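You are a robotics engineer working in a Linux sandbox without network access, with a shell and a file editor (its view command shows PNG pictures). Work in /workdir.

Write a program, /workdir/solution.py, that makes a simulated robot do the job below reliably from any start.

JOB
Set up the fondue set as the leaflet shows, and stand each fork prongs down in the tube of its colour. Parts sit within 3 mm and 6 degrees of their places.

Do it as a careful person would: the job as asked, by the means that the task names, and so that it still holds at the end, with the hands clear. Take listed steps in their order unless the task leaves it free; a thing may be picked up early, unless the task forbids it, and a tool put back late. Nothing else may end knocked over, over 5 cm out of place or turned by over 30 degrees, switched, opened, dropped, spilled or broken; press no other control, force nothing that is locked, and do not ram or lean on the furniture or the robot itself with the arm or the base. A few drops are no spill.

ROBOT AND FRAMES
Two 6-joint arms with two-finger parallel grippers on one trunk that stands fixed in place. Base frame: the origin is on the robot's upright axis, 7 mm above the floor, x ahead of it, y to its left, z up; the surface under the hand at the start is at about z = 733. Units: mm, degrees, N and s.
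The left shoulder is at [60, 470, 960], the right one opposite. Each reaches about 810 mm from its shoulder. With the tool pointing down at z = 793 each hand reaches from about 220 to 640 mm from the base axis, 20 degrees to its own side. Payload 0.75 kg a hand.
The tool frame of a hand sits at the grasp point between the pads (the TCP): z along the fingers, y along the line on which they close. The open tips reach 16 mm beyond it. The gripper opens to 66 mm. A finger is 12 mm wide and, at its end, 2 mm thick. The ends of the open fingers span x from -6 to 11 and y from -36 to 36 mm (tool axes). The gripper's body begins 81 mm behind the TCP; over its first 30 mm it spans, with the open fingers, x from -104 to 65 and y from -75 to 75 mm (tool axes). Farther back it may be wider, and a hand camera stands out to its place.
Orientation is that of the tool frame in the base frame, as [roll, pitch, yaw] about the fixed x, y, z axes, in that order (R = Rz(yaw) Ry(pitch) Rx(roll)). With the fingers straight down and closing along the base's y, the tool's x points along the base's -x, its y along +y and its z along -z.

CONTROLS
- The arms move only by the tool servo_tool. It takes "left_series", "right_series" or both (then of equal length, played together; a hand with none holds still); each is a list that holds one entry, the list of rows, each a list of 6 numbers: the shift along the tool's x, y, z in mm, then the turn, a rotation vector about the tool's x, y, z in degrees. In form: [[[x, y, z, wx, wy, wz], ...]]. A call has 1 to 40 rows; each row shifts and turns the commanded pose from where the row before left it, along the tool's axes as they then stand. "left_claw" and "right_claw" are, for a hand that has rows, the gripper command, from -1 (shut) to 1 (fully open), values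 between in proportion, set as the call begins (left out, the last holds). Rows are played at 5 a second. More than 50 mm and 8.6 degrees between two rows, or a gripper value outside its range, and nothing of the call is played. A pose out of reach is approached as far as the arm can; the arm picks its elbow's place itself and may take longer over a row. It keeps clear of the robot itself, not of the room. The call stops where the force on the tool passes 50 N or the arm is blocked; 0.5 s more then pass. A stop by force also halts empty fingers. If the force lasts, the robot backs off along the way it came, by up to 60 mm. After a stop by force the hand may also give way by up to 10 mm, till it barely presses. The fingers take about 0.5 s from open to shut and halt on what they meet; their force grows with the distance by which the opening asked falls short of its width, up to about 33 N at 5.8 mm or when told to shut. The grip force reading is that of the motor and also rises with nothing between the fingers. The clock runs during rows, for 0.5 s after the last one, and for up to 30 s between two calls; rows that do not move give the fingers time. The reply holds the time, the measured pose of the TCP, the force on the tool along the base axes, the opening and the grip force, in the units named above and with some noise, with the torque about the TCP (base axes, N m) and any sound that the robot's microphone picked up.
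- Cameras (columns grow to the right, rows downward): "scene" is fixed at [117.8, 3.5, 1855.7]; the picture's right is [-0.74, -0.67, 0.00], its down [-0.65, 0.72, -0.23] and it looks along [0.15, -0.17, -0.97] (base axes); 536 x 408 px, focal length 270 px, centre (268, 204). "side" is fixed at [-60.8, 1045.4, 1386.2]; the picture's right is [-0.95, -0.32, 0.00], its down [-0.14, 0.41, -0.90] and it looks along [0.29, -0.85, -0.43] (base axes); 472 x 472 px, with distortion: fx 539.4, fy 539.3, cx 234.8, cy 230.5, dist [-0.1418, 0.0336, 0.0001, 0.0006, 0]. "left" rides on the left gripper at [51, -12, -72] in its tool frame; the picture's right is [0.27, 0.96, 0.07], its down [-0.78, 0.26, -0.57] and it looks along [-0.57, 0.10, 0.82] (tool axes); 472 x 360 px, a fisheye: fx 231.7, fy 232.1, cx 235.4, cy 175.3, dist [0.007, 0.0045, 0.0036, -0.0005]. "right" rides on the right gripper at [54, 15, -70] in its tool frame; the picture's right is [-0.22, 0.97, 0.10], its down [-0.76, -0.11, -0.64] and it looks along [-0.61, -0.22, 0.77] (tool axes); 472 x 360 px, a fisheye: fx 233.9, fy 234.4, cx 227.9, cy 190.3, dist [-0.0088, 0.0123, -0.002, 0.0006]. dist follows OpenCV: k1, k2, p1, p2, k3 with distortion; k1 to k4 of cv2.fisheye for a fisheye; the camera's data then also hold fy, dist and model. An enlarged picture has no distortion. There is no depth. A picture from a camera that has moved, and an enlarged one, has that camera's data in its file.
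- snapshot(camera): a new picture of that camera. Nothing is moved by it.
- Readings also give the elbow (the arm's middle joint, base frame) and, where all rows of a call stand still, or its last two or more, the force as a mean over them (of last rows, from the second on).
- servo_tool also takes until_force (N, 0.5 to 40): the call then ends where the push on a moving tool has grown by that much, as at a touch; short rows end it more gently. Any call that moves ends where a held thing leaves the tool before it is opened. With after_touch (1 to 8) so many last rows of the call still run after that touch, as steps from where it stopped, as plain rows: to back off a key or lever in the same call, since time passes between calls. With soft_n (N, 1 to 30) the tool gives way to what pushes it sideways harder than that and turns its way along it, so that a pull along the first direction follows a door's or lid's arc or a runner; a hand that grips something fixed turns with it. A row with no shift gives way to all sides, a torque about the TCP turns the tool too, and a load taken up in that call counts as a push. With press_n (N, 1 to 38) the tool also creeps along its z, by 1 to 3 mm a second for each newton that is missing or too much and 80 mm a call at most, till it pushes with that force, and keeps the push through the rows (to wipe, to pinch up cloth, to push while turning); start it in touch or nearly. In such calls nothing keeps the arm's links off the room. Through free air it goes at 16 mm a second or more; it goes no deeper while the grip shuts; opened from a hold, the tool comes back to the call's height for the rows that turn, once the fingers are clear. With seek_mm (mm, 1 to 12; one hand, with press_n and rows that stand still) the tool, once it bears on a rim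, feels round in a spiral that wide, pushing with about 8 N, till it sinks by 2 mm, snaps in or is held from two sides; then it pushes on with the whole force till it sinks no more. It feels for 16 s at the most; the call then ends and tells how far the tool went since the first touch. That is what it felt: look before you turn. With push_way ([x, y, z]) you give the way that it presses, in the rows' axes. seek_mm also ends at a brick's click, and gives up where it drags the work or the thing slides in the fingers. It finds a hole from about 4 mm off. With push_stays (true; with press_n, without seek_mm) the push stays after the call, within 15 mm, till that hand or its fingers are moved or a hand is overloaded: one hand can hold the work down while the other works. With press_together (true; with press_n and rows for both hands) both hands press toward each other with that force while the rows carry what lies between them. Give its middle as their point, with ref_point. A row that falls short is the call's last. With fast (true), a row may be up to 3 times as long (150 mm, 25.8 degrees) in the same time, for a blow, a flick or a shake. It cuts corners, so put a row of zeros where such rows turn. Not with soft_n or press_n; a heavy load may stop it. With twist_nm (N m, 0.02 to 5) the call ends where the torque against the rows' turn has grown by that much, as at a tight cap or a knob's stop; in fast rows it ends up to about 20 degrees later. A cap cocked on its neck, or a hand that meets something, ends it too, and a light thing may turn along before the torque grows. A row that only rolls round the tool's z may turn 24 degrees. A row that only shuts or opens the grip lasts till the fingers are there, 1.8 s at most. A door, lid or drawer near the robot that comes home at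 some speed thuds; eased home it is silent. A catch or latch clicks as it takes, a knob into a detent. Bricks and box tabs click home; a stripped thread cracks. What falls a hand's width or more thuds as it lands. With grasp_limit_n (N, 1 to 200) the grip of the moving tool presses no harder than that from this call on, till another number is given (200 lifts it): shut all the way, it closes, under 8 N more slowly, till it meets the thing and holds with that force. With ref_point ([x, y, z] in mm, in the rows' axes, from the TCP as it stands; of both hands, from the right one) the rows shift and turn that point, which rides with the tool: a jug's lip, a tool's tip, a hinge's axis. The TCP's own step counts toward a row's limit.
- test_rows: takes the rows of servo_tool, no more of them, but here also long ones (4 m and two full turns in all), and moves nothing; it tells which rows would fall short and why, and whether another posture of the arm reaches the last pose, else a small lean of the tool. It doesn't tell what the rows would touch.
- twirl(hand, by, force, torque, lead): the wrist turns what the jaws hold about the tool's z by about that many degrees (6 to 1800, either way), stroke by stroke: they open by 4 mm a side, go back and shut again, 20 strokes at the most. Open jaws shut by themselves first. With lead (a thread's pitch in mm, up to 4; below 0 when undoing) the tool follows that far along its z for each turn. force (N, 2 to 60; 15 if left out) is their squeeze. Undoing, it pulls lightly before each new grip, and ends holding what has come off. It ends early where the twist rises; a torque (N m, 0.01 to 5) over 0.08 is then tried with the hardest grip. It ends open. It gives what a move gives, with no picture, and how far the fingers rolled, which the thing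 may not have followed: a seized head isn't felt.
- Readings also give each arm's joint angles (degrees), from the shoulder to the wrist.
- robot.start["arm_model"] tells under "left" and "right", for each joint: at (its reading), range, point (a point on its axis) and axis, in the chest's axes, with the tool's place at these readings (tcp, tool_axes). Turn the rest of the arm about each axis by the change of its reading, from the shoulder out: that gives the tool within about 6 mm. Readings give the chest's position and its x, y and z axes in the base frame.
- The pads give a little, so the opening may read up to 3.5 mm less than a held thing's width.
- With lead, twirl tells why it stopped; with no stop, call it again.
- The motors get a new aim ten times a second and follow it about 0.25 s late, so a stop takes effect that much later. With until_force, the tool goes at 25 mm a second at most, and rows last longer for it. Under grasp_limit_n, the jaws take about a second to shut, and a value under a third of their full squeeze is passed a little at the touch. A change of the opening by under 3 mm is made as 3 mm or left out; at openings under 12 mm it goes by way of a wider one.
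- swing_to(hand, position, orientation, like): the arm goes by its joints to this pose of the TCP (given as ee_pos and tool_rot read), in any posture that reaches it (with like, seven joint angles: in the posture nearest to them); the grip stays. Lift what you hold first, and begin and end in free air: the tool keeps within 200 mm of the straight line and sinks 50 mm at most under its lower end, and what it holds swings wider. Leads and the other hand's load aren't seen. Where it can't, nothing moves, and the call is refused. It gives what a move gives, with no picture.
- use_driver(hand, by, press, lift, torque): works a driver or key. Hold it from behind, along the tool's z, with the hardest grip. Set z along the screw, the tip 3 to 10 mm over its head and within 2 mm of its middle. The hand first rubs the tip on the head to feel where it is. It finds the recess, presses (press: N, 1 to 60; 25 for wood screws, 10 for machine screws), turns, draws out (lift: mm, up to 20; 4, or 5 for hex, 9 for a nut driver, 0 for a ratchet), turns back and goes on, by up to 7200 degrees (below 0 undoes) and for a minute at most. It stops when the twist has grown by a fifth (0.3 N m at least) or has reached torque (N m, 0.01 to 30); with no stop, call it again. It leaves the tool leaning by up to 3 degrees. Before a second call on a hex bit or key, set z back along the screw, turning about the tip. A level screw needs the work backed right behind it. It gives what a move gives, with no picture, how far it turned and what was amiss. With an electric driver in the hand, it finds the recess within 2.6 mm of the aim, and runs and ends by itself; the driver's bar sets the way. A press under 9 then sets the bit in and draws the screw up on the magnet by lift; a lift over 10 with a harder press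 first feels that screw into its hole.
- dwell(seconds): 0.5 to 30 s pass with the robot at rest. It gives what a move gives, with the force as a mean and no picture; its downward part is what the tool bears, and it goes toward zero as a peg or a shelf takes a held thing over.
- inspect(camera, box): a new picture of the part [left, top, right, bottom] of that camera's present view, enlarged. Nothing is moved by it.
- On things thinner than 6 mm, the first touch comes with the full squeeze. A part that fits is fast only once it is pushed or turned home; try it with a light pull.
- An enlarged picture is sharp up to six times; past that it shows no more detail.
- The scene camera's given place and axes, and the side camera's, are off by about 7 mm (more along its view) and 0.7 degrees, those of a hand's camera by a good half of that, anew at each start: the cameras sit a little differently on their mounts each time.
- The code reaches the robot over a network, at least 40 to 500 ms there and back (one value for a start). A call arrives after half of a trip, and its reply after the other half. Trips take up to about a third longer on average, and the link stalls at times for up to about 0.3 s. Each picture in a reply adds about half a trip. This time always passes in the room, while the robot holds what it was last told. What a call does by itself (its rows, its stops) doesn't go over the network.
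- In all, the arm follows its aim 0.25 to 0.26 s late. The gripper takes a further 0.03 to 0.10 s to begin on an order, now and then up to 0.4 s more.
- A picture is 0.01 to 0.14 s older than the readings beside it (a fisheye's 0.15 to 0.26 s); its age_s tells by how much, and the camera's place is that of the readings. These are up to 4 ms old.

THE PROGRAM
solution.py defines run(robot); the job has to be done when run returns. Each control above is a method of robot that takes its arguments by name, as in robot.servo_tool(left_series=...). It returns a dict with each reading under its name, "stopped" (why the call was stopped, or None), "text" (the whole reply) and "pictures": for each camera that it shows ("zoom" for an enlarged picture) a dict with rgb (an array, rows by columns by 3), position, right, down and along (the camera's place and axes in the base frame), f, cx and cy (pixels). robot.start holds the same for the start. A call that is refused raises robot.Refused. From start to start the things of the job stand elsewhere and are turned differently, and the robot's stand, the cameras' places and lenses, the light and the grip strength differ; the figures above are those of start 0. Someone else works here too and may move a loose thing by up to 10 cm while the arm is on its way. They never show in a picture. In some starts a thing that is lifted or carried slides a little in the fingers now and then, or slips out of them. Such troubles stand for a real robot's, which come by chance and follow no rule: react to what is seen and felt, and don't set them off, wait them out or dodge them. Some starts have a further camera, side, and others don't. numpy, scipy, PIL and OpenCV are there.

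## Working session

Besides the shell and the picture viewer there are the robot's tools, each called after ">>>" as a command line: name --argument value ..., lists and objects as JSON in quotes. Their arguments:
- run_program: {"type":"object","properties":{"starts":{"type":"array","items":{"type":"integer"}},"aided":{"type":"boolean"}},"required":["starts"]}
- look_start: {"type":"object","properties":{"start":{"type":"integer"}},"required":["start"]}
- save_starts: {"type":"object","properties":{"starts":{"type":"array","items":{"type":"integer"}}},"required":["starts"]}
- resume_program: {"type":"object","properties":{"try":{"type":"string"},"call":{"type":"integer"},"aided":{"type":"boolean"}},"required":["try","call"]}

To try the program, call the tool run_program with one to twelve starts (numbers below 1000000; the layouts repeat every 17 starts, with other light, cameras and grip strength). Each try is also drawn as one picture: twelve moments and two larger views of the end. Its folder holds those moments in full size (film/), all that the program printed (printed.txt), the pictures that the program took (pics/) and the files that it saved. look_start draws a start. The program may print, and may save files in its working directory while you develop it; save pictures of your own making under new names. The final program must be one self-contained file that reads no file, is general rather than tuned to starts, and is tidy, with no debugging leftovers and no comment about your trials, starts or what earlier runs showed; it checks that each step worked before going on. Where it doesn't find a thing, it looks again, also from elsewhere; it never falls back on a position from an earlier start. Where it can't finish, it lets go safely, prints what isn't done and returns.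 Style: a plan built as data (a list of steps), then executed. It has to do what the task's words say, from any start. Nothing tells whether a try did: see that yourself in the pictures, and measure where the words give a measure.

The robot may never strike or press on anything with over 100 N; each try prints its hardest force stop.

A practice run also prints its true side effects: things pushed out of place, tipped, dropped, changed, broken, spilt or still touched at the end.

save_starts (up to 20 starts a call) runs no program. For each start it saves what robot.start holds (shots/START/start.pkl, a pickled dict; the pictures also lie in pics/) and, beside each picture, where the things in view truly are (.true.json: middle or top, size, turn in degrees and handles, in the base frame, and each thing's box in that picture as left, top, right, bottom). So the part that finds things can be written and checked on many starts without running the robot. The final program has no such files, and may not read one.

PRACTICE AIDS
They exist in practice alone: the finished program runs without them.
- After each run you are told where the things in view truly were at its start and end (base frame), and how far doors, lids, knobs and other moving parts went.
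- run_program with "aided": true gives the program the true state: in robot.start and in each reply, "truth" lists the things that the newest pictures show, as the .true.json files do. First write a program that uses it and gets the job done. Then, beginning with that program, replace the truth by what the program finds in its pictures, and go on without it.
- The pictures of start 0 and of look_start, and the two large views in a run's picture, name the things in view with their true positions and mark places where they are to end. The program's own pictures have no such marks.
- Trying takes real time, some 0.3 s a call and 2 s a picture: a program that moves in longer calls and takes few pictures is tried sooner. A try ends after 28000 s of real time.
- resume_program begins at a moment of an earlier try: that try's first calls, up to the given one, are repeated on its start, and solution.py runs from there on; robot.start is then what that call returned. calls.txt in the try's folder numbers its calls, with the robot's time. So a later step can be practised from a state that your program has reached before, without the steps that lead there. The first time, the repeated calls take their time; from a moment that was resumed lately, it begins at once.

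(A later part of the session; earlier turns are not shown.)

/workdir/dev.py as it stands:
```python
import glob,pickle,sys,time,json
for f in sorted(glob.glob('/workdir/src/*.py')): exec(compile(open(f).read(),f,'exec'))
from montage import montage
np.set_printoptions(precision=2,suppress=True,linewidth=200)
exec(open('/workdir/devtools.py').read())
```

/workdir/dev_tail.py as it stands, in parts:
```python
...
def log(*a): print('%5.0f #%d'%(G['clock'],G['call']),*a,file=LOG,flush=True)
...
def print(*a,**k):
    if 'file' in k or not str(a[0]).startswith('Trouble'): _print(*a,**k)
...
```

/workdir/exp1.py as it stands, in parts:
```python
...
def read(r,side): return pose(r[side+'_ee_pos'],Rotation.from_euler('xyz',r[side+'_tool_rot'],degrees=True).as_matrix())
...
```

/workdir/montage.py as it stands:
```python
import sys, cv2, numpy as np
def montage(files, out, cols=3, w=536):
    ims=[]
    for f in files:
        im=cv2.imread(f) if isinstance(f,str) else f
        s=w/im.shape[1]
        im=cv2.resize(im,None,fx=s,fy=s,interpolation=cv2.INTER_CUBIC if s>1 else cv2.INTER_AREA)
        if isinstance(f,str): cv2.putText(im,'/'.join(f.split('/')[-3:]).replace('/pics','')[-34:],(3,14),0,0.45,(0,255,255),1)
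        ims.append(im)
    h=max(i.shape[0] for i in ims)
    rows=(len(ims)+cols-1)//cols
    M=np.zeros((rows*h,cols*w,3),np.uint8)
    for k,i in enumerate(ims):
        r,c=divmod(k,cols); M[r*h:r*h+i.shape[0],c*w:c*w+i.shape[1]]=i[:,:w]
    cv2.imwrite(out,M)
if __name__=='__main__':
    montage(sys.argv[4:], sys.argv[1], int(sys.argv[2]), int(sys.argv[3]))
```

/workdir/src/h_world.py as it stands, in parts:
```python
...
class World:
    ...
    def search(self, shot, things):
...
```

View /workdir/m.png

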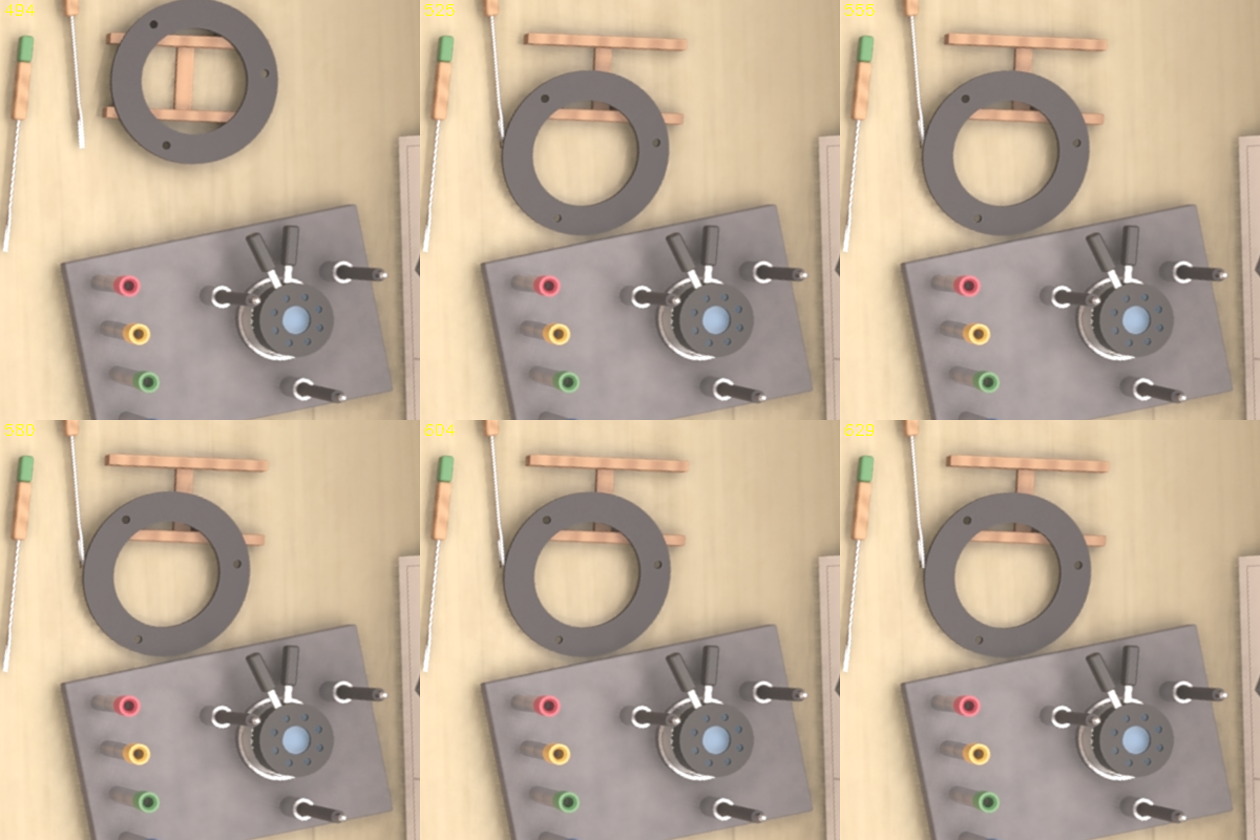

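```bash
cd /workdir && cd runs/070_start167/pics && ls | grep png | sort -n | awk -F_ '$1>=535 && $1<=660' | tr '\n' ' ' | sed 's/.png//g; s/_zoom/z/g' | fold -w 200; cd /workdir; cat src/g_arm.py | sed -n 150,389p
```

```text
537z 538z 545z 546z 555_scene 556z 557z 558z 559z 560z 561z 562z 563z 564z 567z 571z 572z 580_scene 581z 582z 583z 584z 585z 586z 587z 588z 589z 592z 596z 597z 604_scene 605z 606z 607z 608z 609z 610z 
611z 612z 613z 616z 620z 621z 629_scene 630z 631z 632z 633z 634z 635z 636z 637z 638z 641z 645z 646z 655z 656z         belief.fade(self.offsets, np.diag([1.2, 0.5, 0.5, 3, 3, 3.5]) ** 2)
        self.wobble = loose((0.25, 0.25, 0.25, 0.08, 0.08, 0.08))
        self.hand = Frame(belief, self, HERE, self.wobble)
        self.joints, self.opening, self.claw, self.held, self.mass = np.zeros(6), WIDEST, WIDEST, None, 0.0
        self.note(robot.start)
        self.lens = robot.start["pictures"][side]
        mount = inverse(self.shoulder @ chain(self.joints)[-1]) @ camera_pose(self.lens)
        self.camera = Frame(belief, self.hand, mount, loose((3, 3, 5, 0.5, 0.5, 0.5)))
        self.command, self.slack, self.friction = self.joints.copy(), np.zeros(6), Friction()
        self.parked, self.settled = False, True
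        self.haste = 1.0            # the share of its full speed at which it travels
        self.source = None          # the frame in which, and the pose at which, it took up what it holds
        self.ceiling = -np.inf      # the height from which the hand came straight down to where it is

    def note(self, reply):
        """Takes the readings out of a reply."""
        rotation = Rotation.from_euler("xyz", reply[self.side + "_tool_rot"], degrees=True).as_matrix()
        self.note_tool(pose(reply[self.side + "_ee_pos"], rotation))
        self.opening = reply[self.side + "_opening"]

    def note_tool(self, tool):
        joints = solve(inverse(self.shoulder) @ tool)
        self.belief.fade(self.hand.index, self.wobble, math.exp(-norm(joints - self.joints) / 20))
        self.joints = joints

    def frames(self):
        return self.base.pose @ chain(self.joints + self.belief.mean[self.offsets])

    @property
    def pose(self):
        return self.frames()[-1]

    @property
    def empty(self):
        """Whether the fingers have shut on nothing."""
        return self.opening < 1.2

    @property
    def pace(self):
        """The millimetres that it travels in a row."""
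        return 36 * self.haste / (1 + 0.3 * bool(self.held) + 5 * self.mass)

    def slopes(self):
        slopes = self.base.slopes()
        slopes[:, self.offsets] = np.transpose([adjoint(f)[:, 3 + k] for f, k in zip(self.frames(), JOINT_AXES)])
        return slopes

    def joints_for(self, tools):
        """The readings at which the hand truly has these poses."""
        return solve(inverse(self.base.pose) @ tools @ inverse(self.hand.local)) - self.belief.mean[self.offsets]

    def allows(self, path):
        """Which postures are about within the joints' limits, or at least no farther beyond them than it is now."""
        low, high = np.minimum(JOINT_LIMITS[0] - 6, self.joints - 2), np.maximum(JOINT_LIMITS[1] + 6, self.joints + 2)
        return ((path >= low) & (path <= high)).all(-1)

    def tool_at(self, joints):
        return self.base.pose @ chain(joints + self.belief.mean[self.offsets])[-1] @ self.hand.local

    def links_at(self, tools):
        """Points along the middle of the forearm and the wrist, for these poses of the hand."""
        heading, lean = np.radians(self.joints_for(tools)[..., :2] + [0, UPPER_BEND]).T
        elbows = self.shoulder[:3, 3] + UPPER_ARM * np.c_[np.sin(lean) * np.cos(heading),
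                                                          np.sin(lean) * np.sin(heading), np.cos(lean)]
        wrists = tools[:, :3, 3] - WRIST * tools[:, :3, 2]
        return np.concatenate([np.linspace(elbows, wrists, 10, axis=1), (wrists + 35 * tools[:, :3, 2])[:, None]], 1)

    def body(self):
        """The fingers, the hand and the forearm, as shapes with their poses."""
        return [(whole_fingers(round(self.opening)), self.hand.pose), (HAND, self.hand.pose), (LINK, self.frames()[3])]

    def claim(self):
        """The room that the other arm leaves to this one: with a load, it may still go up or down."""
        heights = (-90, -45, 0, 45) if self.held else (0,)
        return [(shape, shift(z=z) @ place) for shape, place in self.body() for z in heights]

    def fisheye(self, points):
        """The pixels of the hand's camera at which points of the base frame show."""
        seen = apply(inverse(self.camera.pose), points)
        angle = np.arctan2(np.hypot(seen[:, 0], seen[:, 1]), seen[:, 2])
        return unit(seen[:, :2]) * angle[:, None] * self.lens["f"] + [self.lens["cx"], self.lens["cy"]]

    def faces(self, points):
        """Which points, given in the tool's frame, lie in the field of the hand's camera."""
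        pixels, size = self.fisheye(apply(self.hand.pose, points)), self.lens["rgb"].shape[1::-1]
        return ((pixels > 50) & (pixels < np.subtract(size, 50))).all(1)

    def lag(self, q, slack):
        """How far the command stands ahead of joints that are pushed forward (slack 1), back (-1) or not at all."""
        frames = chain(q)
        elbow, wrist, tool = frames[2, :3, 3], frames[4, :3, 3], frames[-1]
        own = (torques(frames, elbow / 2, 0.8, 2) + torques(frames, (elbow + wrist) / 2, 1.1, 3)
               + torques(frames, wrist + 90 * tool[:3, 2], 1.0))
        load = torques(frames, apply(tool @ self.held.local, self.held.shape.middle), self.mass) if self.held else 0
        friction = FRICTION + 0.07 * abs(own) + 0.3 * COMPLIANCE * abs(load)
        return DROOP + SAG * own + COMPLIANCE * load + slack * friction + self.friction.lag(slack)

    def load(self, mass):
        """Tells the arm what it bears from now on."""
        before, self.mass = self.lag(self.joints, self.slack), mass
        change = self.lag(self.joints, self.slack) - before
        self.friction.loosen(0.4 * change, 0.1 * change)

    def swing(self, tool):
        """Goes by the joints to a pose as the readings give it."""
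        q = solve(inverse(self.shoulder) @ tool)
        like = np.insert(q * [-self.sign, 1, 1, -self.sign, 1, -self.sign], 2, 0)
        angles = Rotation.from_matrix(tool[:3, :3]).as_euler("xyz", degrees=True)
        reply = self.robot.swing_to(hand=self.side, position=tool[:3, 3].tolist(), orientation=angles.tolist(),
                                    like=like.tolist())
        self.command, self.slack, self.friction, self.settled = q, np.sign(q - self.joints), Friction(), False
        self.note(reply)
        if reply["stopped"]:
            self.command = self.joints
            raise Trouble(f"the {self.side} arm was stopped ({reply['stopped']})")

    def regain(self):
        """Swings to where it is, which makes the command known again after a move that was cut short."""
        self.friction = Friction()
        self.command = self.joints + self.lag(self.joints, np.zeros(6))
        with contextlib.suppress(Trouble, self.robot.Refused):
            self.swing(self.shoulder @ chain(self.command)[-1])
        self.slack = np.zeros(6)

    def play(self, commands, **options):
        """Sends joint commands as rows; a long step between two of them is split."""
        tools = [chain(self.command)[-1]]
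        for before, after in zip([self.command, *commands], commands):
            distance, angle = gap(tools[-1], chain(after)[-1])
            count = int(max(distance / 45, angle / 7.5)) + 1
            tools += [chain(q)[-1] for q in np.linspace(before, after, count + 1)[1:]]
        moves = [inverse(a) @ b for a, b in zip(tools, tools[1:])]
        rows = [np.r_[move[:3, 3], to_rotvec(move)].tolist() for move in moves]
        options[self.side + "_claw"], self.settled = 2 * self.claw / WIDEST - 1, False
        for first in range(0, len(rows), 40):
            reply = self.robot.servo_tool(**{self.side + "_series": [rows[first:first + 40]]}, **options)
            self.note(reply)
            if reply["stopped"] or "out of reach" in reply["text"]:
                self.haste = 0.7
                self.regain()
                raise Trouble(f"the {self.side} arm was stopped ({reply['stopped'] or 'out of reach'})")
        self.command = commands[-1]
        if self.held and self.empty:
            raise Trouble(f"the {self.held.name} has left the {self.side} hand")

    def follow(self, path, free=True):
        """Moves through joint readings, one for each row. In free air this teaches the friction
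        of all joints; near a touch, only that of a shoulder that lifts."""
        slacks = np.clip(np.diff([self.joints, *path], axis=0) / 0.02, -1, 1)
        commands = [q + self.lag(q, slack) for q, slack in zip(path, slacks)]
        if np.abs(slacks[0] - self.slack)[:3].max() > 0.6:
            commands.insert(0, self.joints + self.lag(self.joints, 0.8 * slacks[0]))
        far = 1 - math.exp(-norm(path[-1] - self.joints) / 30)
        self.friction.loosen(0.04 + 0.1 * far, 0.01 + 0.03 * far)
        self.parked = False
        self.play(commands)
        self.slack = slacks[-1]
        telling = self.slack if free else np.minimum(self.slack, 0) * [0, 1, 0, 0, 0, 0]
        self.friction.learn(telling, self.command - self.joints - self.lag(self.joints, self.slack), 0.12 + 0.15 * far)

    def straight(self, tool, pace=12.0, by_way_of=()):
        """Moves the hand in straight lines to a pose, by about so many millimetres a row."""
        corners, tools = [self.hand.pose, *by_way_of, tool], []
        for start, end in zip(corners, corners[1:]):
            distance, angle = gap(start, end)
            tools += [blend(start, end, share) for share in eased(int(max(distance / pace, angle / 3)) + 1)]
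        path = self.joints_for(np.array(tools))
        if not self.allows(path).all():
            raise NoWay(f"the {self.side} arm can't go straight there")
        self.follow(path)

    def creep(self, tool, point, prices, free):
        """A short move that brings a point of the hand to its place. The three large joints never stop
        just where they should, so each one moves only if that is worth its price."""
        wanted, spot = self.joints_for(tool) - self.joints, apply(self.hand.pose, point)
        effects = np.transpose([np.r_[np.radians(np.cross(f[:3, k], spot - f[:3, 3])), f[:3, k]]
                                for f, k in zip(self.frames(), JOINT_AXES)]) / TOLERANCES[:, None]
        options, lifting = [], 25 * (self.mass * burden(self.joints, self.mass) > 1.3)
        for moving in itertools.product((False, True), repeat=3):
            used, change = np.array([*moving, True, True, True]), np.zeros(6)
            change[used] = np.linalg.lstsq(effects[:, used], effects @ wanted, rcond=None)[0]
            price = np.dot(moving, prices) + lifting * (change[1] < 0)
            options.append((norm(effects @ (change - wanted)) ** 2 + price, moving, change))
        change = min(options, key=lambda option: option[:2])[2]
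        self.follow(self.joints + eased(int(gap(self.hand.pose, tool)[0] / 3) + 1)[:, None] * change, free)

    def offset(self, tool, point):
        """How far a point of the hand is from where it would be at this pose."""
        return apply(self.hand.pose, point) - apply(tool, point)

    def hover(self, tool, point, height, tolerance, rounds=8, free=True):
        """Comes to rest at a height over a pose, within the tolerance sideways."""
        for prices in np.outer(1.3 ** np.arange(rounds), (1.8, 1.0, 3.0)):
            off = self.offset(tool, point)
            way = off[2] - height
            if norm(off[:2]) < tolerance and abs(way) < 1.5 and gap(self.hand.pose, tool)[1] < 0.6 + 0.6 * tolerance:
                break
            short = way if abs(way) < 1.2 else 0.15 * way * (way > 10)
            self.creep(shift(z=height + short) @ tool, point, prices, free)

    def ease(self, tool, point, tolerance):
        """Slides a load along what it rests on: the aim leads by more and more until friction gives way."""
        aim = self.hand.pose
        for _ in range(6):
            off = self.offset(tool, point)[:2]
            if norm(off) < tolerance or norm(self.offset(aim, point)) > 5:
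                break
            aim = shift(*-0.75 * off) @ aim
            self.creep(aim, point, (0, 1000, 1000), False)

    def sink(self, tool, point, floor=0.0):
        """Goes down to a height over a pose, or until it bears lightly on something; returns the height."""
        height, stalls, stride = self.offset(tool, point)[2], 0, 4.5
        while height > floor + 0.9 and stalls < 2:
            aim = max(height - stride, floor) - 2.5 * stalls
            self.creep(shift(z=aim) @ tool, point, (9, 0, 18), False)
            before, height = height, self.offset(tool, point)[2]
            if before - height < 0.3 * (before - aim):
                stalls += 1
            else:
                stalls, stride = 0, min(stride + 1.5, 10)
        if stalls:
            self.relax()
        return height

    def relax(self):
        """Stops pushing."""
        self.follow([self.joints], free=False)

    def grip(self, opening, rows=3, **options):
        self.claw = float(np.clip(opening, 0, WIDEST))
        self.play([self.command] * rows, **options)


def eased(count):
    """Shares of a way, one for each row, that begin and end gently."""
    if count < 3:
        return np.arange(1, count + 1) / count
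    speeds = np.minimum(np.minimum(np.arange(count + 2), np.arange(count + 2)[::-1]) + 0.6, 2.6)
    return np.cumsum(speeds) / speeds.sum()
```

```bash
cd /workdir && P=runs/070_start167/pics; python3 montage.py m.png 4 320 $P/545_zoom.png $P/546_zoom.png $P/571_zoom.png $P/572_zoom.png $P/596_zoom.png $P/597_zoom.png $P/620_zoom.png $P/621_zoom.png $P/645_zoom.png $P/646_zoom.png; grep -n "^REST" -A6 src/c_parts.py; sed -n 1,86p src/c_parts.py; grep -n "class Thing" -A60 src/e_belief.py
```

```text
172:REST = Kind("wooden rest", Shape(
173-    Block((-40, -75, 0), (-30, 75, 12)), Block((30, -75, 0), (40, 75, 12)), Block((-30, -7, 0), (30, 7, 5))),
174-    period=180)
175-
176-LEAFLET = Kind("leaflet", Shape(Block((-210, 0, -2), (210, 297, 0), turn(0, 62), fillet=0.01),
177-                                Block((59, 13, 0), (166, 82, 0.1), turn(0, 62), fillet=0.01)))
178-


# ---------------------------------------------------------------------------
# The parts of the set: their shapes, and the ways to grip them
# ---------------------------------------------------------------------------

HERE = np.eye(4)
FINGER_TIP, FINGER_MIDDLE, FINGER_HALF = 16.0, 3.0, 5.7
TIPS = np.array([FINGER_MIDDLE, 0, FINGER_TIP])
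WIDEST = 66.0
RISKY = 20.0        # the cost of lifting a thing that may well slip


@dataclass
class Grasp:
    """The tool's pose in the part's frame, the width gripped, and the opening that passes over it."""
    at: np.ndarray
    width: float
    opening: float
    cost: float
    firm: bool = True


def pinches(point, closing, down, width, opening, depth, leans, cost=0.0):
    """Grasps of a point that lean from the direction down, with the finger tips so deep beyond it."""
    found = []
    for y, lean in itertools.product((unit(closing), -unit(closing)), leans):
        slant = math.radians(min(abs(lean), 35))
        inset = (depth - FINGER_HALF * math.sin(slant)) / math.cos(slant)
        frame = pose(point, np.c_[np.cross(y, down), y, down])
        at = frame @ turn(1, lean) @ shift(-FINGER_MIDDLE, 0, inset - FINGER_TIP)
        found.append(Grasp(at, width, opening, cost + (lean / 40) ** 2))
    return found


def all_round(grasps, angles):
    return [replace(grasp, at=turn(2, angle) @ grasp.at) for angle in angles for grasp in grasps]


@dataclass
class Kind:
    name: str
    shape: Shape
    rests: tuple = (HERE,)      # the poses in which it lies on a table
    period: float = 360.0       # the turn about its z that leaves it as it was
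    mass: float = 0.0
    level: bool = True          # whether it is carried without being tipped
    anchor: tuple = (0, 0, 0)   # the point by which it is searched for
    slender: bool = False       # whether it is guided by a look at its foot, and may end turned any way
    has_handle: bool = False    # whether it is round but for a handle
    lookalikes: tuple = ()      # steps that leave most of its outline as it was
    thin: bool = False          # whether it is hard to grip where it lies flat
    variants: tuple = ()        # other shapes that it may show in the same pose
    grasps: list = field(default_factory=list)

    def __post_init__(self):
        self.points = self.shape.surface(5.0)
        self.sole = 0.85 * self.points[self.points[:, 2] < 1.5]
        self.grips = np.array([grasp.at for grasp in self.grasps])
        pitch = self.period if self.period and not self.slender else 15
        self.turns = np.array([turn(2, angle) for angle in np.arange(0, 360, pitch)])


def twists(angles):
    return tuple(np.array([0, 0, 0, 0, 0, angle]) for angle in angles)


def rises(heights):
    return tuple(np.array([0, 0, height, 0, 0, 0]) for height in heights)


def burner_handle(z):
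    return (Block((-2.8, -50.3, z - 1.5), (2.8, -34, z + 1.5), fillet=0.01),
            Block((-5.7, -88, z - 5.1), (5.7, -50.3, z + 5.1), fillet=2))


def fork_shape(angle):
    """A fork whose prongs are turned by this angle against the faces of its handle."""
    long, at = ((0, 4), (1, 5), (2, 6), (3, 7)), turn(2, angle)
    return Shape(Block((-6, -6, 180), (6, 6, 205), fillet=2), Block((-6, -6, 125), (6, 6, 180), fillet=2),
                 Round(HERE, 38, 125, 2, edges="flank bottom"),
                 Wedge((30, -4, 4, -0.9, 0.9), (40, -2, 2, -0.9, 0.9), long, at),
                 Wedge((26, -1.5, 1.5, -0.9, 0.9), (30, -1.5, 1.5, -0.9, 0.9), ((0, 1), (2, 3)), at),
                 *[Wedge((0, 3.2, 3.5, -0.9, 0.9), (30, 1.25, 4, -0.9, 0.9), (*long, (1, 2)), at @ turn(2, half))
                   for half in (0, 180)], clarity=0.82)

76:class Thing(Frame):
77-    """A part or an obstacle. It has no parent for as long as its place isn't known."""
78-
79-    def __init__(self, belief, kind, colour=None):
80-        super().__init__(belief)
81-        self.kind, self.colour = kind, colour
82-        self.name = f"{colour} {kind.name}" if colour else kind.name
83-        self.seated = False
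84-        self.missed = []        # the places at which it was sought in vain
85-
86-    def misses_at(self, place):
87-        return sum(norm(apply(place, self.shape.middle) - spot) < 12 for spot in self.missed)
88-
89-    def lose(self):
90-        self.missed, self.parent, self.seated = [self.middle], None, False
91-
92-    @property
93-    def located(self):
94-        return self.parent.located if isinstance(self.parent, Thing) else self.parent is not None
95-
96-    @property
97-    def shape(self):
98-        return self.kind.shape
99-
100-    @property
101-    def rest(self):
102-        """The way of lying on a table that is nearest to its pose."""
103-        return min(self.kind.rests, key=lambda rest: abs(tilt_of(rest) - tilt_of(self.pose)))
104-
105-    @property
106-    def middle(self):
107-        return apply(self.pose, self.shape.middle)
```

View /workdir/m.png

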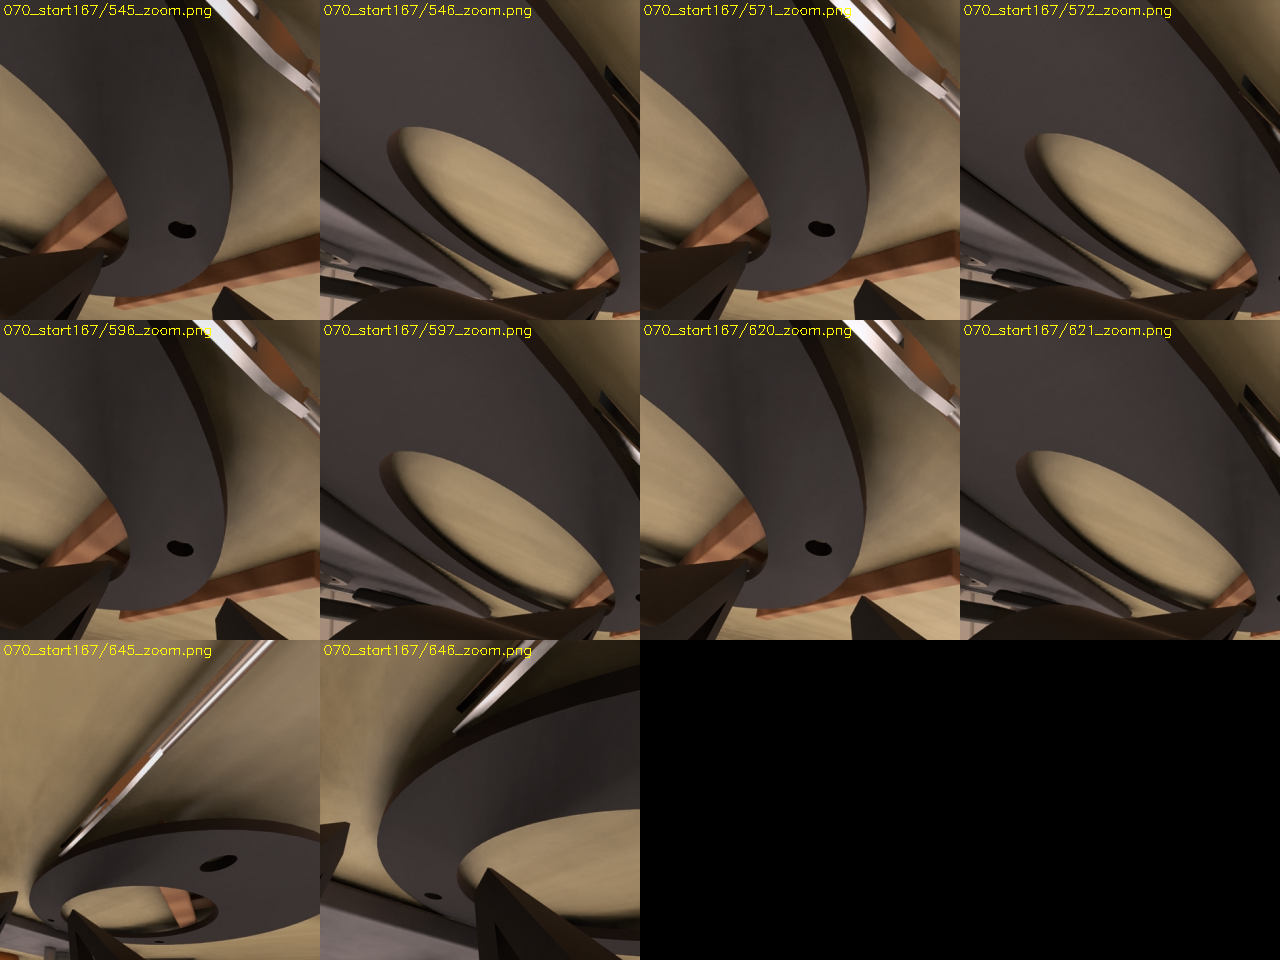

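```bash
cd /workdir && cat t_st.py; cat dev_tail.py | cut -c1-220; python3 - <<'E'
import glob,re,collections
C=collections.defaultdict(list); n=0
for f in sorted(glob.glob('runs/0[3-6]*/log.txt')):
    t=open(f).read()
    if 'FINAL' not in t or 'DROP' in t or 'inject' in t: continue
    n+=1; last=None
    for l in t.split('\n'):
        m=re.search(r'MOVE\w* +(?:\w+ )?(cup|tin|cover|leg|ring|caquelon|fork)',l)
        if m: last=m[1]
        if 'TROUBLE' in l and ('left the tool' in l or 'has left' in l): C[last].append(f[5:8]+'/'+re.search(r'start(\d+)',f)[1])
print(n,{k:(len(v),' '.join(v[-14:])) for k,v in C.items()})
E
```

```text
exec(open('dev.py').read())
def load(run,call):
    st=pickle.load(open(f'runs/{run}/start.pkl','rb'))
    class R: start=st; Refused=KeyError
    k=Worker(R); w=k.world; S=pickle.load(open(f'runs/{run}/state{call}.pkl','rb'))
    fr=[w.table,w.overhead]+w.things+[f for a in w.arms for f in(a.base,a.hand,a.camera)]
    for f,(p,n,s) in zip(fr,S['frames']):
        if not isinstance(f.parent,Arm): f.parent=None if p is None else fr[p]
        f.nominal=n; f.seated=s
    w.belief.mean,w.belief.covariance=S['mean'],S['cov']; k.planner.ground=S['ground']
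    for a,d in zip(w.arms,S['arms']): a.joints,a.opening,a.claw,a.parked=d['joints'],d['opening'],d['claw'],d['parked']; a.held=None if d['held'] is None else fr[d['held']]
    return k,w

# ======== dev instrumentation ========
import time, traceback, pickle, os
np.set_printoptions(precision=1,suppress=True,linewidth=200)
LOG=open('log.txt','w'); G={'truth':[], 'n':0,'clock':0,'t0':time.time(),'call':0,'shots':[]}
def log(*a): print('%5.0f #%d'%(G['clock'],G['call']),*a,file=LOG,flush=True)
def watch(n):
    w=G.get('w'); T={t['name']:t for t in G['truth']}
    for name,th in ((('burner cover',w.cover),('burner cup',w.cup),('small caquelon',w.pot),('slate slab',w.cup)) if w else ()):
        if not th.seated: G.pop(name,None)
        elif name in T:
            p=np.r_[T[name]['centre'],T[name]['yaw']]
            if name in G and np.abs(p-G[name]).sum()>0: log('SHIFT',name,p-G[name],n,'since',G[name+'#'])
            G[name]=p; G[name+'#']=G['call']
class Spy:
    def __init__(s,r): s.r=r; s.start=r.start; s.Refused=r.Refused
    def __getattr__(s,n):
        def f(**k):
            r=getattr(s.r,n)(**k); G['call']+=1; G['clock']=r.get('clock',G['clock']); G['reply']=r
            if r.get('truth'): G['truth']=r['truth']; watch(n)
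            if r.get('stopped'): log('STOPPED',*[r[s+k] for s in('left','right') if s in r['stopped'] for k in('_wrist_force','_joint angles','_opening')])
            for line in r.get('text','').split('\n'):
                if any(w in line.lower() for w in('sound','thud','click','heard')): log('SOUND',line[:150])
            return r
        return f
def wrapm(cls,name,after=None,before=None):
    old=getattr(cls,name)
    def new(*a,**k):
        if before: before(*a,**k)
        r=old(*a,**k)
        if after: after(r,*a,**k)
        return r
    setattr(cls,name,staticmethod(new) if isinstance(cls.__dict__[name],staticmethod) else new)
def sd(w,a,b): return np.sqrt(np.diag(w.belief.doubt(a,b)))
def _pre(w,shot,thing,jolt=None,news=True,margin=0): G['pre']=shot.back@thing.pose
def _meas(fit,w,shot,thing,jolt=None,news=True,margin=0):
    G["w"]=w
    if not shot.arm and jolt is None and (thing.parent is w.table or thing.parent is w.slab and fit.length>600): return
    if not hasattr(shot,'n'): G['n']+=1; shot.n=G['n']; shot.out=np.ascontiguousarray((255*(shot.image.rgb[...,::-1]/255.)**.7).astype('u1'))
    if not shot.arm:
        mv=gap(G['pre'],shot.back@thing.pose); G.setdefault('top',[]).append('%s%s %.2f/%d%s'%(thing.name.split()[-1 if not thing.colour else 0][:4],'*'*thing.seated,fit.score,fit.length,' MOVED %.1f %.1f'%mv if sum(mv)>
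        draw(shot.out,w,shot,thing,(0,0,255) if fit.good else (255,0,255)); return
    c=shift(*thing.shape.middle); d=unstep(inverse(G['pre']@c)@fit.at@c)
    log('   pic',shot.n,thing.name,'score %.2f len %d'%(fit.score,fit.length),'d',d,'' if fit.good else 'MISS')
    if fit.length>0:
        draw(shot.out,w,shot,thing,(0,0,255) if fit.good else (255,0,255)); cv2.imwrite('o%03d.jpg'%shot.n,shot.out,[1,85])
    if KEEP and shot.arm: G['shots'].append(dict(n=shot.n,name=thing.name,kind=thing.kind.name,pic=dict(rgb=shot.image.rgb,f=shot.image.f,cx=shot.image.centre[0]+.5,cy=shot.image.centre[1]+.5),at=shot.back@thing.pose,pre
KEEP=False
wrapm(World,'measure',_meas,_pre)
def true_rel(w,thing):
    """truth of a thing (nearest of its kind) relative to the true slab, next to the belief"""
    T=G['truth']; sl=[t for t in T if t['name']=='slate slab']; c=apply(thing.pose,CENTRE[thing.kind.name]); C=[t for t in T if NAMES.get(t['name']) is thing.kind]
    if sl: G['slab']=flat(*sl[0]['centre'],sl[0]['yaw'])@shift(z=-43.5)
    if not C or 'slab' not in G: return ''
    t=min(C,key=lambda t:norm(c-t['centre'])); rel=apply(inverse(G['slab']),t['centre'])
    return 'true %s yaw %.0f tilt %s belief-true %s'%(rel,wrap(t['yaw']-yaw_of(G['slab'])),t['tilt'],apply(inverse(w.slab.pose),c)-rel)
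def _look(r,w,arm,points,things,most=2):
    th=things[-1][0]; log('  ',th.name,'tilt %.1f'%tilt_of(th.pose),true_rel(w,th),*(['inhand',th.local[:3,3],'sd',sd(w,th,w.slab)[:3]] if th is arm.held and th.kind is FORK else []))
wrapm(World,'look',_look)
wrapm(World,'find',lambda r,w,sh,se,th:log('find',th.name,(th.middle,round(tilt_of(th.pose)),true_rel(w,th)) if th.located else 'NOT FOUND'))
def _srv(shot,w):
    log('survey',', '.join(G.pop('top',[])))
    if hasattr(shot,'n'): cv2.imwrite('s%03d.jpg'%shot.n,shot.out,[1,80])
wrapm(World,'survey',_srv)
def _ins(r,k,step): log('DONE',step.part.name,'error %.2f'%step.error(),unstep(inverse(step.place)@step.part.local),true_rel(k.world,step.part))
wrapm(Worker,'install',_ins)
wrapm(Worker,'find_mount',lambda f,k,arm,v:log('mount' if f else 'NOMOUNT',k.world.belief.mean[arm.camera.index]))
wrapm(Worker,'calibrate',lambda r,k,arm:log('calib',arm.side,'off',k.world.belief.mean[arm.offsets],'base',k.world.belief.mean[arm.base.index],'cam',k.world.belief.mean[arm.camera.index],'sd',sd(k.world,arm.hand,k.world.
wrapm(Planner,'move_for',lambda m,p,th,*a,**k:log('MOVE',th.name,m.arm.side,'cost %.1f'%m.cost,'grasp',[g is m.grasp for g in th.kind.grasps].index(True),'final' if m.spot is None else apply(m.spot,th.shape.middle),'DRAG
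def _str(r,arm,tool,*a,**k): log('     straight err',arm.hand.pose[:3,3]-tool[:3,3],'%.1f'%gap(arm.hand.pose,tool)[1],'open',arm.opening)
wrapm(Arm,'straight',_str)
def _crp(r,arm,tool,point,*a,**k): log('     creep err',apply(arm.hand.pose,point)-apply(tool,point),'%.1f'%gap(arm.hand.pose,tool)[1],'sl',''.join('-0+'[int(round(v))+1] for v in arm.slack),'open',arm.opening)
wrapm(Arm,'creep',_crp)
wrapm(Arm,'grip',lambda r,arm,o,*a,**k:log('   grip',o,'->',arm.opening,G['reply'][arm.side+'_grip_force']))
G['moves']=[]
wrapm(Arm,'regain',None,lambda arm:log('REGAIN',arm.side,arm.friction.mean.T.ravel()))
def _fb(arm,path,free=True): G['mv']=dict(side=arm.side,q0=arm.joints.copy(),goal=path[-1],rows=len(path),free=free,s0=arm.slack.copy())
def _fa(r,arm,path,free=True):
    fr=chain(arm.joints); lev=np.zeros(6)
    if arm.held and arm.mass: m=apply(fr[-1]@arm.held.local,arm.held.shape.middle); lev=np.array([np.cross(m-f[:3,3],UP)@f[:3,k] for f,k in zip(fr,JOINT_AXES)])
    G['moves'].append(dict(G['mv'],q=arm.joints.copy(),cmd=arm.command.copy(),slack=arm.slack.copy(),held=arm.held.kind.name if arm.held and arm.mass else '',lev=lev,F=np.r_[G['reply'][arm.side+'_wrist_force'],G['reply']
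wrapm(Arm,'follow',_fa,_fb)
wrapm(Worker,'travel',lambda r,k,arm,tool:log('   travel',arm.side,'err',arm.hand.pose[:3,3]-tool[:3,3],'q',np.round(arm.joints).astype(int),'open',arm.opening))
wrapm(Worker,'entered',lambda r,th,t,d:log('   entered',r,'%.1f %.1f'%(apply(th.pose-t,th.kind.sole)[:,2].max(),norm(apply(th.pose-t,d*UP)[:2]))))
wrapm(Arm,'sink',lambda r,arm,tool,point,*a:log('   sink',arm.offset(tool,point)))
wrapm(Arm,'hover',lambda r,arm,tool,point,h,*a,**k:log('   hover',h,arm.offset(tool,point)))
_init=Trouble.__init__
def dump(w,name):
    fr=[w.table,w.overhead]+w.things+[f for a in w.arms for f in(a.base,a.hand,a.camera)]; ix=lambda f:next((i for i,g in enumerate(fr) if g is f),None)
    pickle.dump(dict(mean=w.belief.mean,cov=w.belief.covariance,frames=[(ix(f.parent),f.nominal,getattr(f,'seated',0)) for f in fr],arms=[dict(joints=a.joints,opening=a.opening,claw=a.claw,parked=a.parked,held=ix(a.held)
wrapm(Planner,'mark_ground',lambda r,p:G.update(ground=p.ground))
def _ti(s,*a):
    log('TROUBLE',*a); _init(s,*a)
    if 'w' in G: dump(G['w'],'state%d.pkl'%G['call'])
Trouble.__init__=_ti
_run=run
def run(robot):
    pickle.dump({k:v for k,v in robot.start.items()},open('start.pkl','wb'))
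    try: (experiment if 'experiment' in globals() else _run)(Spy(robot))
    except Exception: log(traceback.format_exc()); print(traceback.format_exc()[-160:])
    final(); log('END real %.0f'%(time.time()-G['t0']))
    pickle.dump(G['moves'],open('moves.pkl','wb'))
    if KEEP: pickle.dump(G['shots'],open('shots.pkl','wb'))
_print=print
def print(*a,**k):
    if 'file' in k or not str(a[0]).startswith('Trouble'): _print(*a,**k)
_mk=make_plan
def make_plan(w,t): G['plan']=_mk(w,t); return G['plan']
def final():
    w=G.get('w')
    for st in G.get('plan',[]):
        if st.part: log('FINAL',st.part.name,'tries',st.tries,'error %.2f'%st.error(),true_rel(w,st.part))
wrapm(Planner,'hoist',lambda h,p,arm:len(h)>1 and log('HOIST',h[1][:3,3]-h[0][:3,3],'burden %.1f'%burden(arm.joints,arm.mass)))
wrapm(Arm,'ease',lambda r,arm,tool,point,*a:log('   ease',arm.offset(tool,point)))
def _mc(r,shot,fork,fit,screens):
    if fit.good!=r.good: log('COLOUR',fork.colour,r.good,'score %.2f'%fit.score,'hand' if shot.arm else 'top')
wrapm(World,'by_colour',_mc)
150 {'ring': (35, '038/46 038/46 041/46 041/48 045/66 053/75 055/95 056/114 056/114 056/114 056/114 061/114 061/114 064/126'), 'cover': (23, '040/50 040/50 040/50 040/50 040/50 040/50 040/50 040/50 041/46 041/48 053/73 056/105 061/117 064/133'), 'cup': (2, '038/49 064/133'), 'fork': (1, '056/114'), 'leg': (1, '066/153')}
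```

```bash
cd /workdir && sed -n '/^SEEN/,$p' src/d_view.py | head -215; sed -n 93,171p src/c_parts.py
```

```text
SEEN = 0.38         # the share of its edges by which a thing counts as seen


def edge_maps(tones, slack):
    """For each edge direction, how well each pixel serves as such an edge, at half the picture's size."""
    gx, gy = cv2.Scharr(tones, -1, 1, 0, scale=1 / 32), cv2.Scharr(tones, -1, 0, 1, scale=1 / 32)
    xx, yy, xy = (sum(cv2.split(product)) for product in (gx * gx, gy * gy, gx * gy))
    power = np.hypot(xx - yy, 2 * xy)
    angle = 0.5 * np.arctan2(2 * xy, xx - yy)
    ridge = power / (cv2.dilate(power, np.ones((3, 3))) + 1e-9)
    strength = 255 * power / (power + 0.04 ** 2) * ridge
    kernel = cv2.getStructuringElement(cv2.MORPH_ELLIPSE, (2 * slack + 1,) * 2)
    maps = []
    for k in range(DIRECTIONS):
        fit = np.cos(angle - np.float32(k * np.pi / DIRECTIONS)) ** 2
        fit *= fit * fit
        single = cv2.dilate((strength * fit * fit).astype(np.uint8), kernel)
        maps.append(cv2.GaussianBlur(single, (0, 0), 1.2)[::2, ::2].astype(np.uint16))
    return maps


def match_edges(maps, pixels, normals, low, size):
    """The mean edge response of at most 250 points, shifted from low on in steps of two pixels."""
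    total = np.zeros(size[::-1], np.uint16)
    bins = np.round(np.arctan2(normals[:, 1], normals[:, 0]) / np.pi * DIRECTIONS).astype(int) % DIRECTIONS
    height, width = maps[0].shape
    for (x, y), k in zip(np.round((pixels + low) / 2).astype(int).tolist(), bins.tolist()):
        x0, y0, x1, y1 = max(x, 0), max(y, 0), min(x + size[0], width), min(y + size[1], height)
        if x0 < x1 and y0 < y1:
            total[y0 - y:y1 - y, x0 - x:x1 - x] += maps[k][y0:y1, x0:x1]
    return total.astype(np.float32) / (255 * max(len(pixels), 1))


def peaks(response, count, radius):
    """The highest cells of a map that lie this far apart, each with its value."""
    found = []
    for _ in range(count):
        row, column = map(int, np.unravel_index(response.argmax(), response.shape))
        found.append(((row, column), float(response[row, column])))
        cv2.circle(response, (column, row), radius, -1.0, -1)
    return found


def some(count, most):
    return np.unique(np.linspace(0, count - 1, min(count, most)).astype(int))


@dataclass
class Fit:
    """A shape's pose in the axes of a picture, and what the edges tell about a step from there."""
    at: np.ndarray
    score: float = 0.0
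    length: float = 0.0
    information: np.ndarray = None
    pull: np.ndarray = None
    needed: float = SEEN

    @property
    def good(self):
        return self.score > self.needed

    @property
    def hidden(self):
        """Whether too little of the shape would show to tell anything."""
        return self.length < 40


class Sighting:
    """One shape in one picture, behind the shapes that may hide it (each with its pose and a margin)."""

    def __init__(self, image, shape, screens=()):
        self.image, self.shape, self.screens = image, shape, screens

    def scale(self, at):
        """Pixels per millimetre."""
        return self.image.f / max(apply(at, self.shape.middle)[2], 60.0)

    def in_view(self, at, points):
        """The indices of those points of the shape that lie in the picture and behind nothing else."""
        seen = apply(at, points)
        keep = np.flatnonzero((seen[:, 2] > 15) & self.image.contains(self.image.pixels(seen)))
        for shape, place, margin in self.screens:
            back = inverse(place)
            keep = keep[~shape.hides(apply(back, seen[keep]), back[:3, 3], margin)]
        return keep

    def edges(self, at, pitch=4.0):
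        """The visible edge points, their tangents, edge numbers, and the share of pitch that each covers."""
        eye, spacing = inverse(at)[:3, 3], pitch / self.scale(at)
        points, tangents, numbers = self.shape.outline(eye, spacing)
        keep = self.in_view(at, points)
        keep = keep[~self.shape.hides(points[keep], eye)]
        stretch = self.image.normals(apply(at, points[keep]), tangents[keep] @ at[:3, :3].T)[1]
        return points[keep], tangents[keep], numbers[keep], np.minimum(1, stretch * spacing / pitch)

    def slopes(self, at, points, tangents):
        """The edge points' pixels and normals, and how a step of the shape moves them along the normals."""
        seen = apply(at, points)
        normals = self.image.normals(seen, tangents @ at[:3, :3].T)[0]
        slope = np.c_[normals, -(normals * seen[:, :2]).sum(1) / seen[:, 2]] * self.image.f / seen[:, 2:] @ at[:3, :3]
        return self.image.pixels(seen), normals, np.c_[slope, np.radians(np.cross(points, slope))]

    def fit(self, expected, covariance, tries=5):
        """The best fit among the poses that the covariance allows."""
        points, tangents, _, cover = self.edges(expected, 8.0)
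        if cover.sum() < 5:
            return Fit(expected)
        slopes = self.slopes(expected, points, tangents)[2]
        doubt = float(np.sqrt(np.percentile(((slopes @ covariance) * slopes).sum(1), 98)))
        if doubt < 2.5:
            return self.settle(expected, expected, covariance, doubt + 0.7)
        starts = self.guesses(expected, covariance, points[cover > 0.4], tangents[cover > 0.4],
                              tries if doubt < 25 else 2 * tries)
        fits = [self.settle(start, expected, covariance, 3.5) for start in starts]
        surprise = [self.surprise(fit, expected, covariance) for fit in fits]
        return max(zip(fits, surprise), key=lambda pair: pair[0].score - 0.003 * pair[1])[0]

    @staticmethod
    def surprise(fit, expected, covariance):
        off = unstep(inverse(expected) @ fit.at)
        return float(off @ np.linalg.solve(covariance + 0.1 ** 2 * np.eye(6), off))

    def guesses(self, expected, covariance, points, tangents, keep):
        """Poses drawn from the covariance, each slid over the picture to where its edges match best."""
        if len(points) < 5:
            return [expected]
        chosen = some(len(points), 160)
        points, tangents, image = points[chosen], tangents[chosen], self.image
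        middle = points[np.argmin(np.linalg.norm(points - points.mean(0), axis=1))]
        seen = apply(expected, middle)
        across = np.c_[np.eye(2), -seen[:2] / seen[2]] * image.f / seen[2] @ expected[:3, :3]
        moves = np.c_[across, np.radians(np.cross(middle, across))]
        spot = moves @ covariance @ moves.T + 2.0 * np.eye(2)
        gain = covariance @ moves.T @ np.linalg.inv(spot)
        values, vectors = np.linalg.eigh(covariance - gain @ moves @ covariance)
        root = vectors * np.sqrt(np.maximum(values, 0))
        bend = np.sqrt(np.percentile(((self.slopes(expected, points, tangents)[2] @ root) ** 2).sum(1), 90))
        draws = np.random.default_rng(0).normal(size=(int(np.clip(2 * bend ** 2, 1, 150)), 6))
        draws[0] = 0
        reach = 2 * np.ceil(np.clip(1.7 * np.sqrt(np.diag(spot)), 2, 90)).astype(int)
        shifts = np.stack(np.meshgrid(*(np.arange(-r, r + 1, 2) for r in reach)), -1)
        penalty = 0.004 * ((shifts @ np.linalg.inv(spot)) * shifts).sum(-1)
        found = []
        for draw in draws:
            at = expected @ step(root @ draw)
            pixels, normals, _ = self.slopes(at, points, tangents)
            response = match_edges(image.maps, pixels, normals, -reach, tuple(reach + 1)) - penalty
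            for peak, value in peaks(response, 4, 3):
                found.append((value - 0.002 * draw @ draw, at, image.pixels(apply(at, middle)) + shifts[peak]))
        starts, traces = [], []
        for _, at, aim in sorted(found, key=lambda entry: -entry[0])[:4 * keep]:
            for _ in range(3):
                at = at @ step(gain @ (aim - image.pixels(apply(at, middle))))
            pixels, normals, _ = self.slopes(at, points, tangents)
            if all(np.percentile(np.abs(((pixels - other) * normals).sum(1)), 80) > 2.5 for other in traces):
                starts.append(at)
                traces.append(pixels)
        return starts[:keep]

    def settle(self, at, expected, covariance, slack):
        """Draws the shape onto the edges near it, with a tolerance in pixels that shrinks by rounds."""
        finest = max(0.9, 0.25 * self.scale(at))
        rounds = [s for s in slack * 0.65 ** np.arange(6) if s > 1.1 * finest] + [finest] * 2
        for sigma in rounds:
            points, tangents, numbers, cover = self.edges(at)
            if cover.sum() < 8:
                return Fit(at)
            pixels, normals, slopes = self.slopes(at, points, tangents)
            offsets, strength = self.image.edges_across(pixels, normals, 2.5 * sigma + 1, 0.8)
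            back, move = unstep(inverse(at) @ expected), np.zeros(6)
            for _ in range(4):
                near = strength * np.exp(-0.5 * ((offsets - (slopes @ move)[:, None]) / sigma) ** 2)
                shares = near / (near.sum(1, keepdims=True) + 0.15) * cover[:, None]
                # The points of one edge share its errors, so a long edge counts for less than their sum.
                crowd = np.bincount(numbers, shares.sum(1))[numbers]
                weights = shares / ((0.6 * sigma) ** 2 + crowd * (0.25 * finest) ** 2)[:, None]
                information = slopes.T @ (slopes * weights.sum(1)[:, None])
                pull = slopes.T @ (weights * offsets).sum(1)
                move = back + covariance @ np.linalg.solve(np.eye(6) + information @ covariance,
                                                           pull - information @ back)
            at = at @ step(move)
        score = float(near.max(1) @ cover / cover.sum()) / self.shape.clarity
        return Fit(at, score, 4.0 * cover.sum() / self.scale(at), information, pull - information @ move)
                   for g in weak]


X_AXIS, Y_AXIS = np.eye(3)[:2]
LEANS = (-40, -30, -20, -10, 0, 10, 20, 30, 40)
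HANDLE_TWISTS = twists((-12, -8, -4, 4, 8, 12))
FAR_LEANS = (-56, -47, -38, -27, -14, 0, 14, 27, 38, 47, 56)
SLAB_CORNER, BLOCK_CORNER = (140, 90, 15), (62, 26, 25)
SEAT = shift(-45, 0, 15)
SOCKETS = [SEAT @ polar(66, angle) for angle in (90, 210, 330)]
TUBES = [shift(112, y, 15) for y in (-66, -22, 22, 66)]
BLOCK_HOLES = [shift(x, 0, 5) for x in (-42, 0, 42)]
FLOOR = shift(z=2)      # of the seat, the sockets and the tubes
POT_HANDLE = shift(-70, 0, 49.6) @ turn(1, -84.4)
POT_WALL = turn(1, 3.6)[:3, :3]

SLAB = Kind("slab", Shape(
    Block((-140, -90, 0), SLAB_CORNER),
    Round(SEAT, 0, 6.3, 39, bore=35, edges="bore"), Round(SEAT, 6.3, 8, 39, bore=36.5, edges="top bore"),
    *[Round(at, 0, 23.9, 10, bore=6.3, edges="bore flank") for at in SOCKETS],
    *[Round(at, 23.9, 25, 10, bore=7.5, edges="top bore") for at in SOCKETS],
    *[Round(at, 0, 58, 7.8, bore=4.8, edges="flank") for at in TUBES],
    *[Round(at, 58, 70, 9.2, bore=4.8, edges="bottom flank bore") for at in TUBES],
    *[Round(at, 70, 72, 9.2, bore=7, edges="top bore") for at in TUBES]),
    grasps=[grasp for at, angle in itertools.product(SOCKETS, range(0, 180, 20))
            for grasp in pinches(apply(at, 15 * UP), turn(2, angle)[:3, 0], -UP, 20, 32, 7, LEANS,
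                                 norm(at[:2, 3]) / 20)])

CUP = Kind("burner cup", Shape(
    Round(HERE, 1, 22, 34, bore=31.1), Round(HERE, 0, 4, 33, edges=""), *burner_handle(14.4)),
    mass=0.03, has_handle=True, lookalikes=HANDLE_TWISTS,
    grasps=pinches((0, -64, 14.4), X_AXIS, -UP, 11.4, 26, 9, LEANS)
    + all_round(pinches((32, 0, 17), X_AXIS, -UP, 4, 18, 6, LEANS, 1.0), range(-30, 211, 30)))

TIN = Kind("fuel tin", Shape(Round(HERE, 0, 28, 29.25), Round(HERE, 27, 28, 27.05, edges="top")),
           period=0, mass=0.03, grasps=pinches((0, 0, 25), Y_AXIS, -UP, 59, WIDEST, 4.5, LEANS))

COVER = Kind("burner cover", Shape(
    Round(HERE, 0, 15, 34, bore=13), *[Round(polar(22, a), 14, 15, 3.35, edges="top") for a in range(0, 360, 45)],
    *burner_handle(9.5)),
    mass=0.02, has_handle=True, lookalikes=HANDLE_TWISTS,
    grasps=pinches((0, -64, 9.5), X_AXIS, -UP, 11.4, 26, 7.5, LEANS)
    + all_round(pinches((22.8, 0, 13), X_AXIS, -UP, 22, 33, 2.5, LEANS, 2.0), range(-45, 226, 45)))

LEG = Kind("stove leg", Shape(
    Round(HERE, 0, 80, 6), Round(HERE, 80, 87, 3.4, edges="flank"), Round(HERE, 87, 89, 3.4, 1.3, edges="top flank")),
    rests=(HERE, shift(z=6) @ turn(1, 90) @ shift(z=-44)), period=0, mass=0.02, level=False,
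    anchor=(0, 0, 40), lookalikes=rises(range(-20, 11, 3)),
    grasps=pinches((0, 0, 68), Y_AXIS, -UP, 12, 26, 7, (-65, -50, -40, -30, -20, 20, 30, 40, 50, 65))
    + pinches((0, 0, 66), Y_AXIS, -X_AXIS, 12, 26, 4.5, (-45, -35, 35, 45), 2.0)
    + [grasp for z in (20, 40, 60) for grasp in pinches((0, 0, z), Y_AXIS, -X_AXIS, 12, 24, 4.5, (-12, 0, 12), 40.0)])

SHANK = np.array([polar(4.6, 137 * k, k)[:3, 3] for k in range(20, 76)])     # points of a leg
PIN = np.outer(range(82, 90), UP)
END_FOR_END = shift(z=80) @ turn(0, 180)    # leaves a leg as it was, but for its pin

RING = Kind("iron ring", Shape(
    Round(HERE, 0, 5, 78, bore=50), *[Round(polar(66, a), 4, 5, 4, edges="top") for a in (90, 210, 330)]),
    period=120, mass=0.13, lookalikes=twists(range(-58, 60, 4)), thin=True,
    grasps=all_round(ring_pinches(), (-15, 15, 45, 75)))

POT = Kind("caquelon", Shape(
    Round(HERE, 0, 7.3, 57, 60.7, edges="bottom flank"),
    Round(HERE, 7.3, 29, 60.7, 71.8, bore=61.5, edges="flank top"),
    Round(HERE, 29, 63.6, 71.8, 74, bore=70.9, edges="top bore flank"),
    Round(POT_HANDLE, 3, 22.3, 5.9, edges="flank"), Round(POT_HANDLE, 22.3, 82.8, 8.9)),
    mass=0.21, has_handle=True, lookalikes=HANDLE_TWISTS,
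    grasps=all_round(pinches((71.9, 0, 54), POT_WALL @ X_AXIS, POT_WALL @ -UP, 3, 24, 10, FAR_LEANS),
                     range(-135, 136, 15)))

FORK = Kind("fork", fork_shape(0), rests=(shift(z=6) @ turn(1, -90) @ shift(z=-102.5),), period=90, mass=0.01,
            level=False, anchor=(0, 0, 192.5), slender=True, variants=(fork_shape(90),),
            grasps=pinches((0, 0, 158), Y_AXIS, -X_AXIS, 12, 24, 4.3, range(-40, 41, 8))
            + pinches((0, 0, 150), Y_AXIS, -X_AXIS, 12, 22, 2, range(-30, 31, 10), 2.0))

CAP = np.outer(range(184, 203, 2), UP)      # points of a fork's coloured end

BLOCK = Kind("leg block", Shape(Block((-62, -26, 0), BLOCK_CORNER)), period=180)
```

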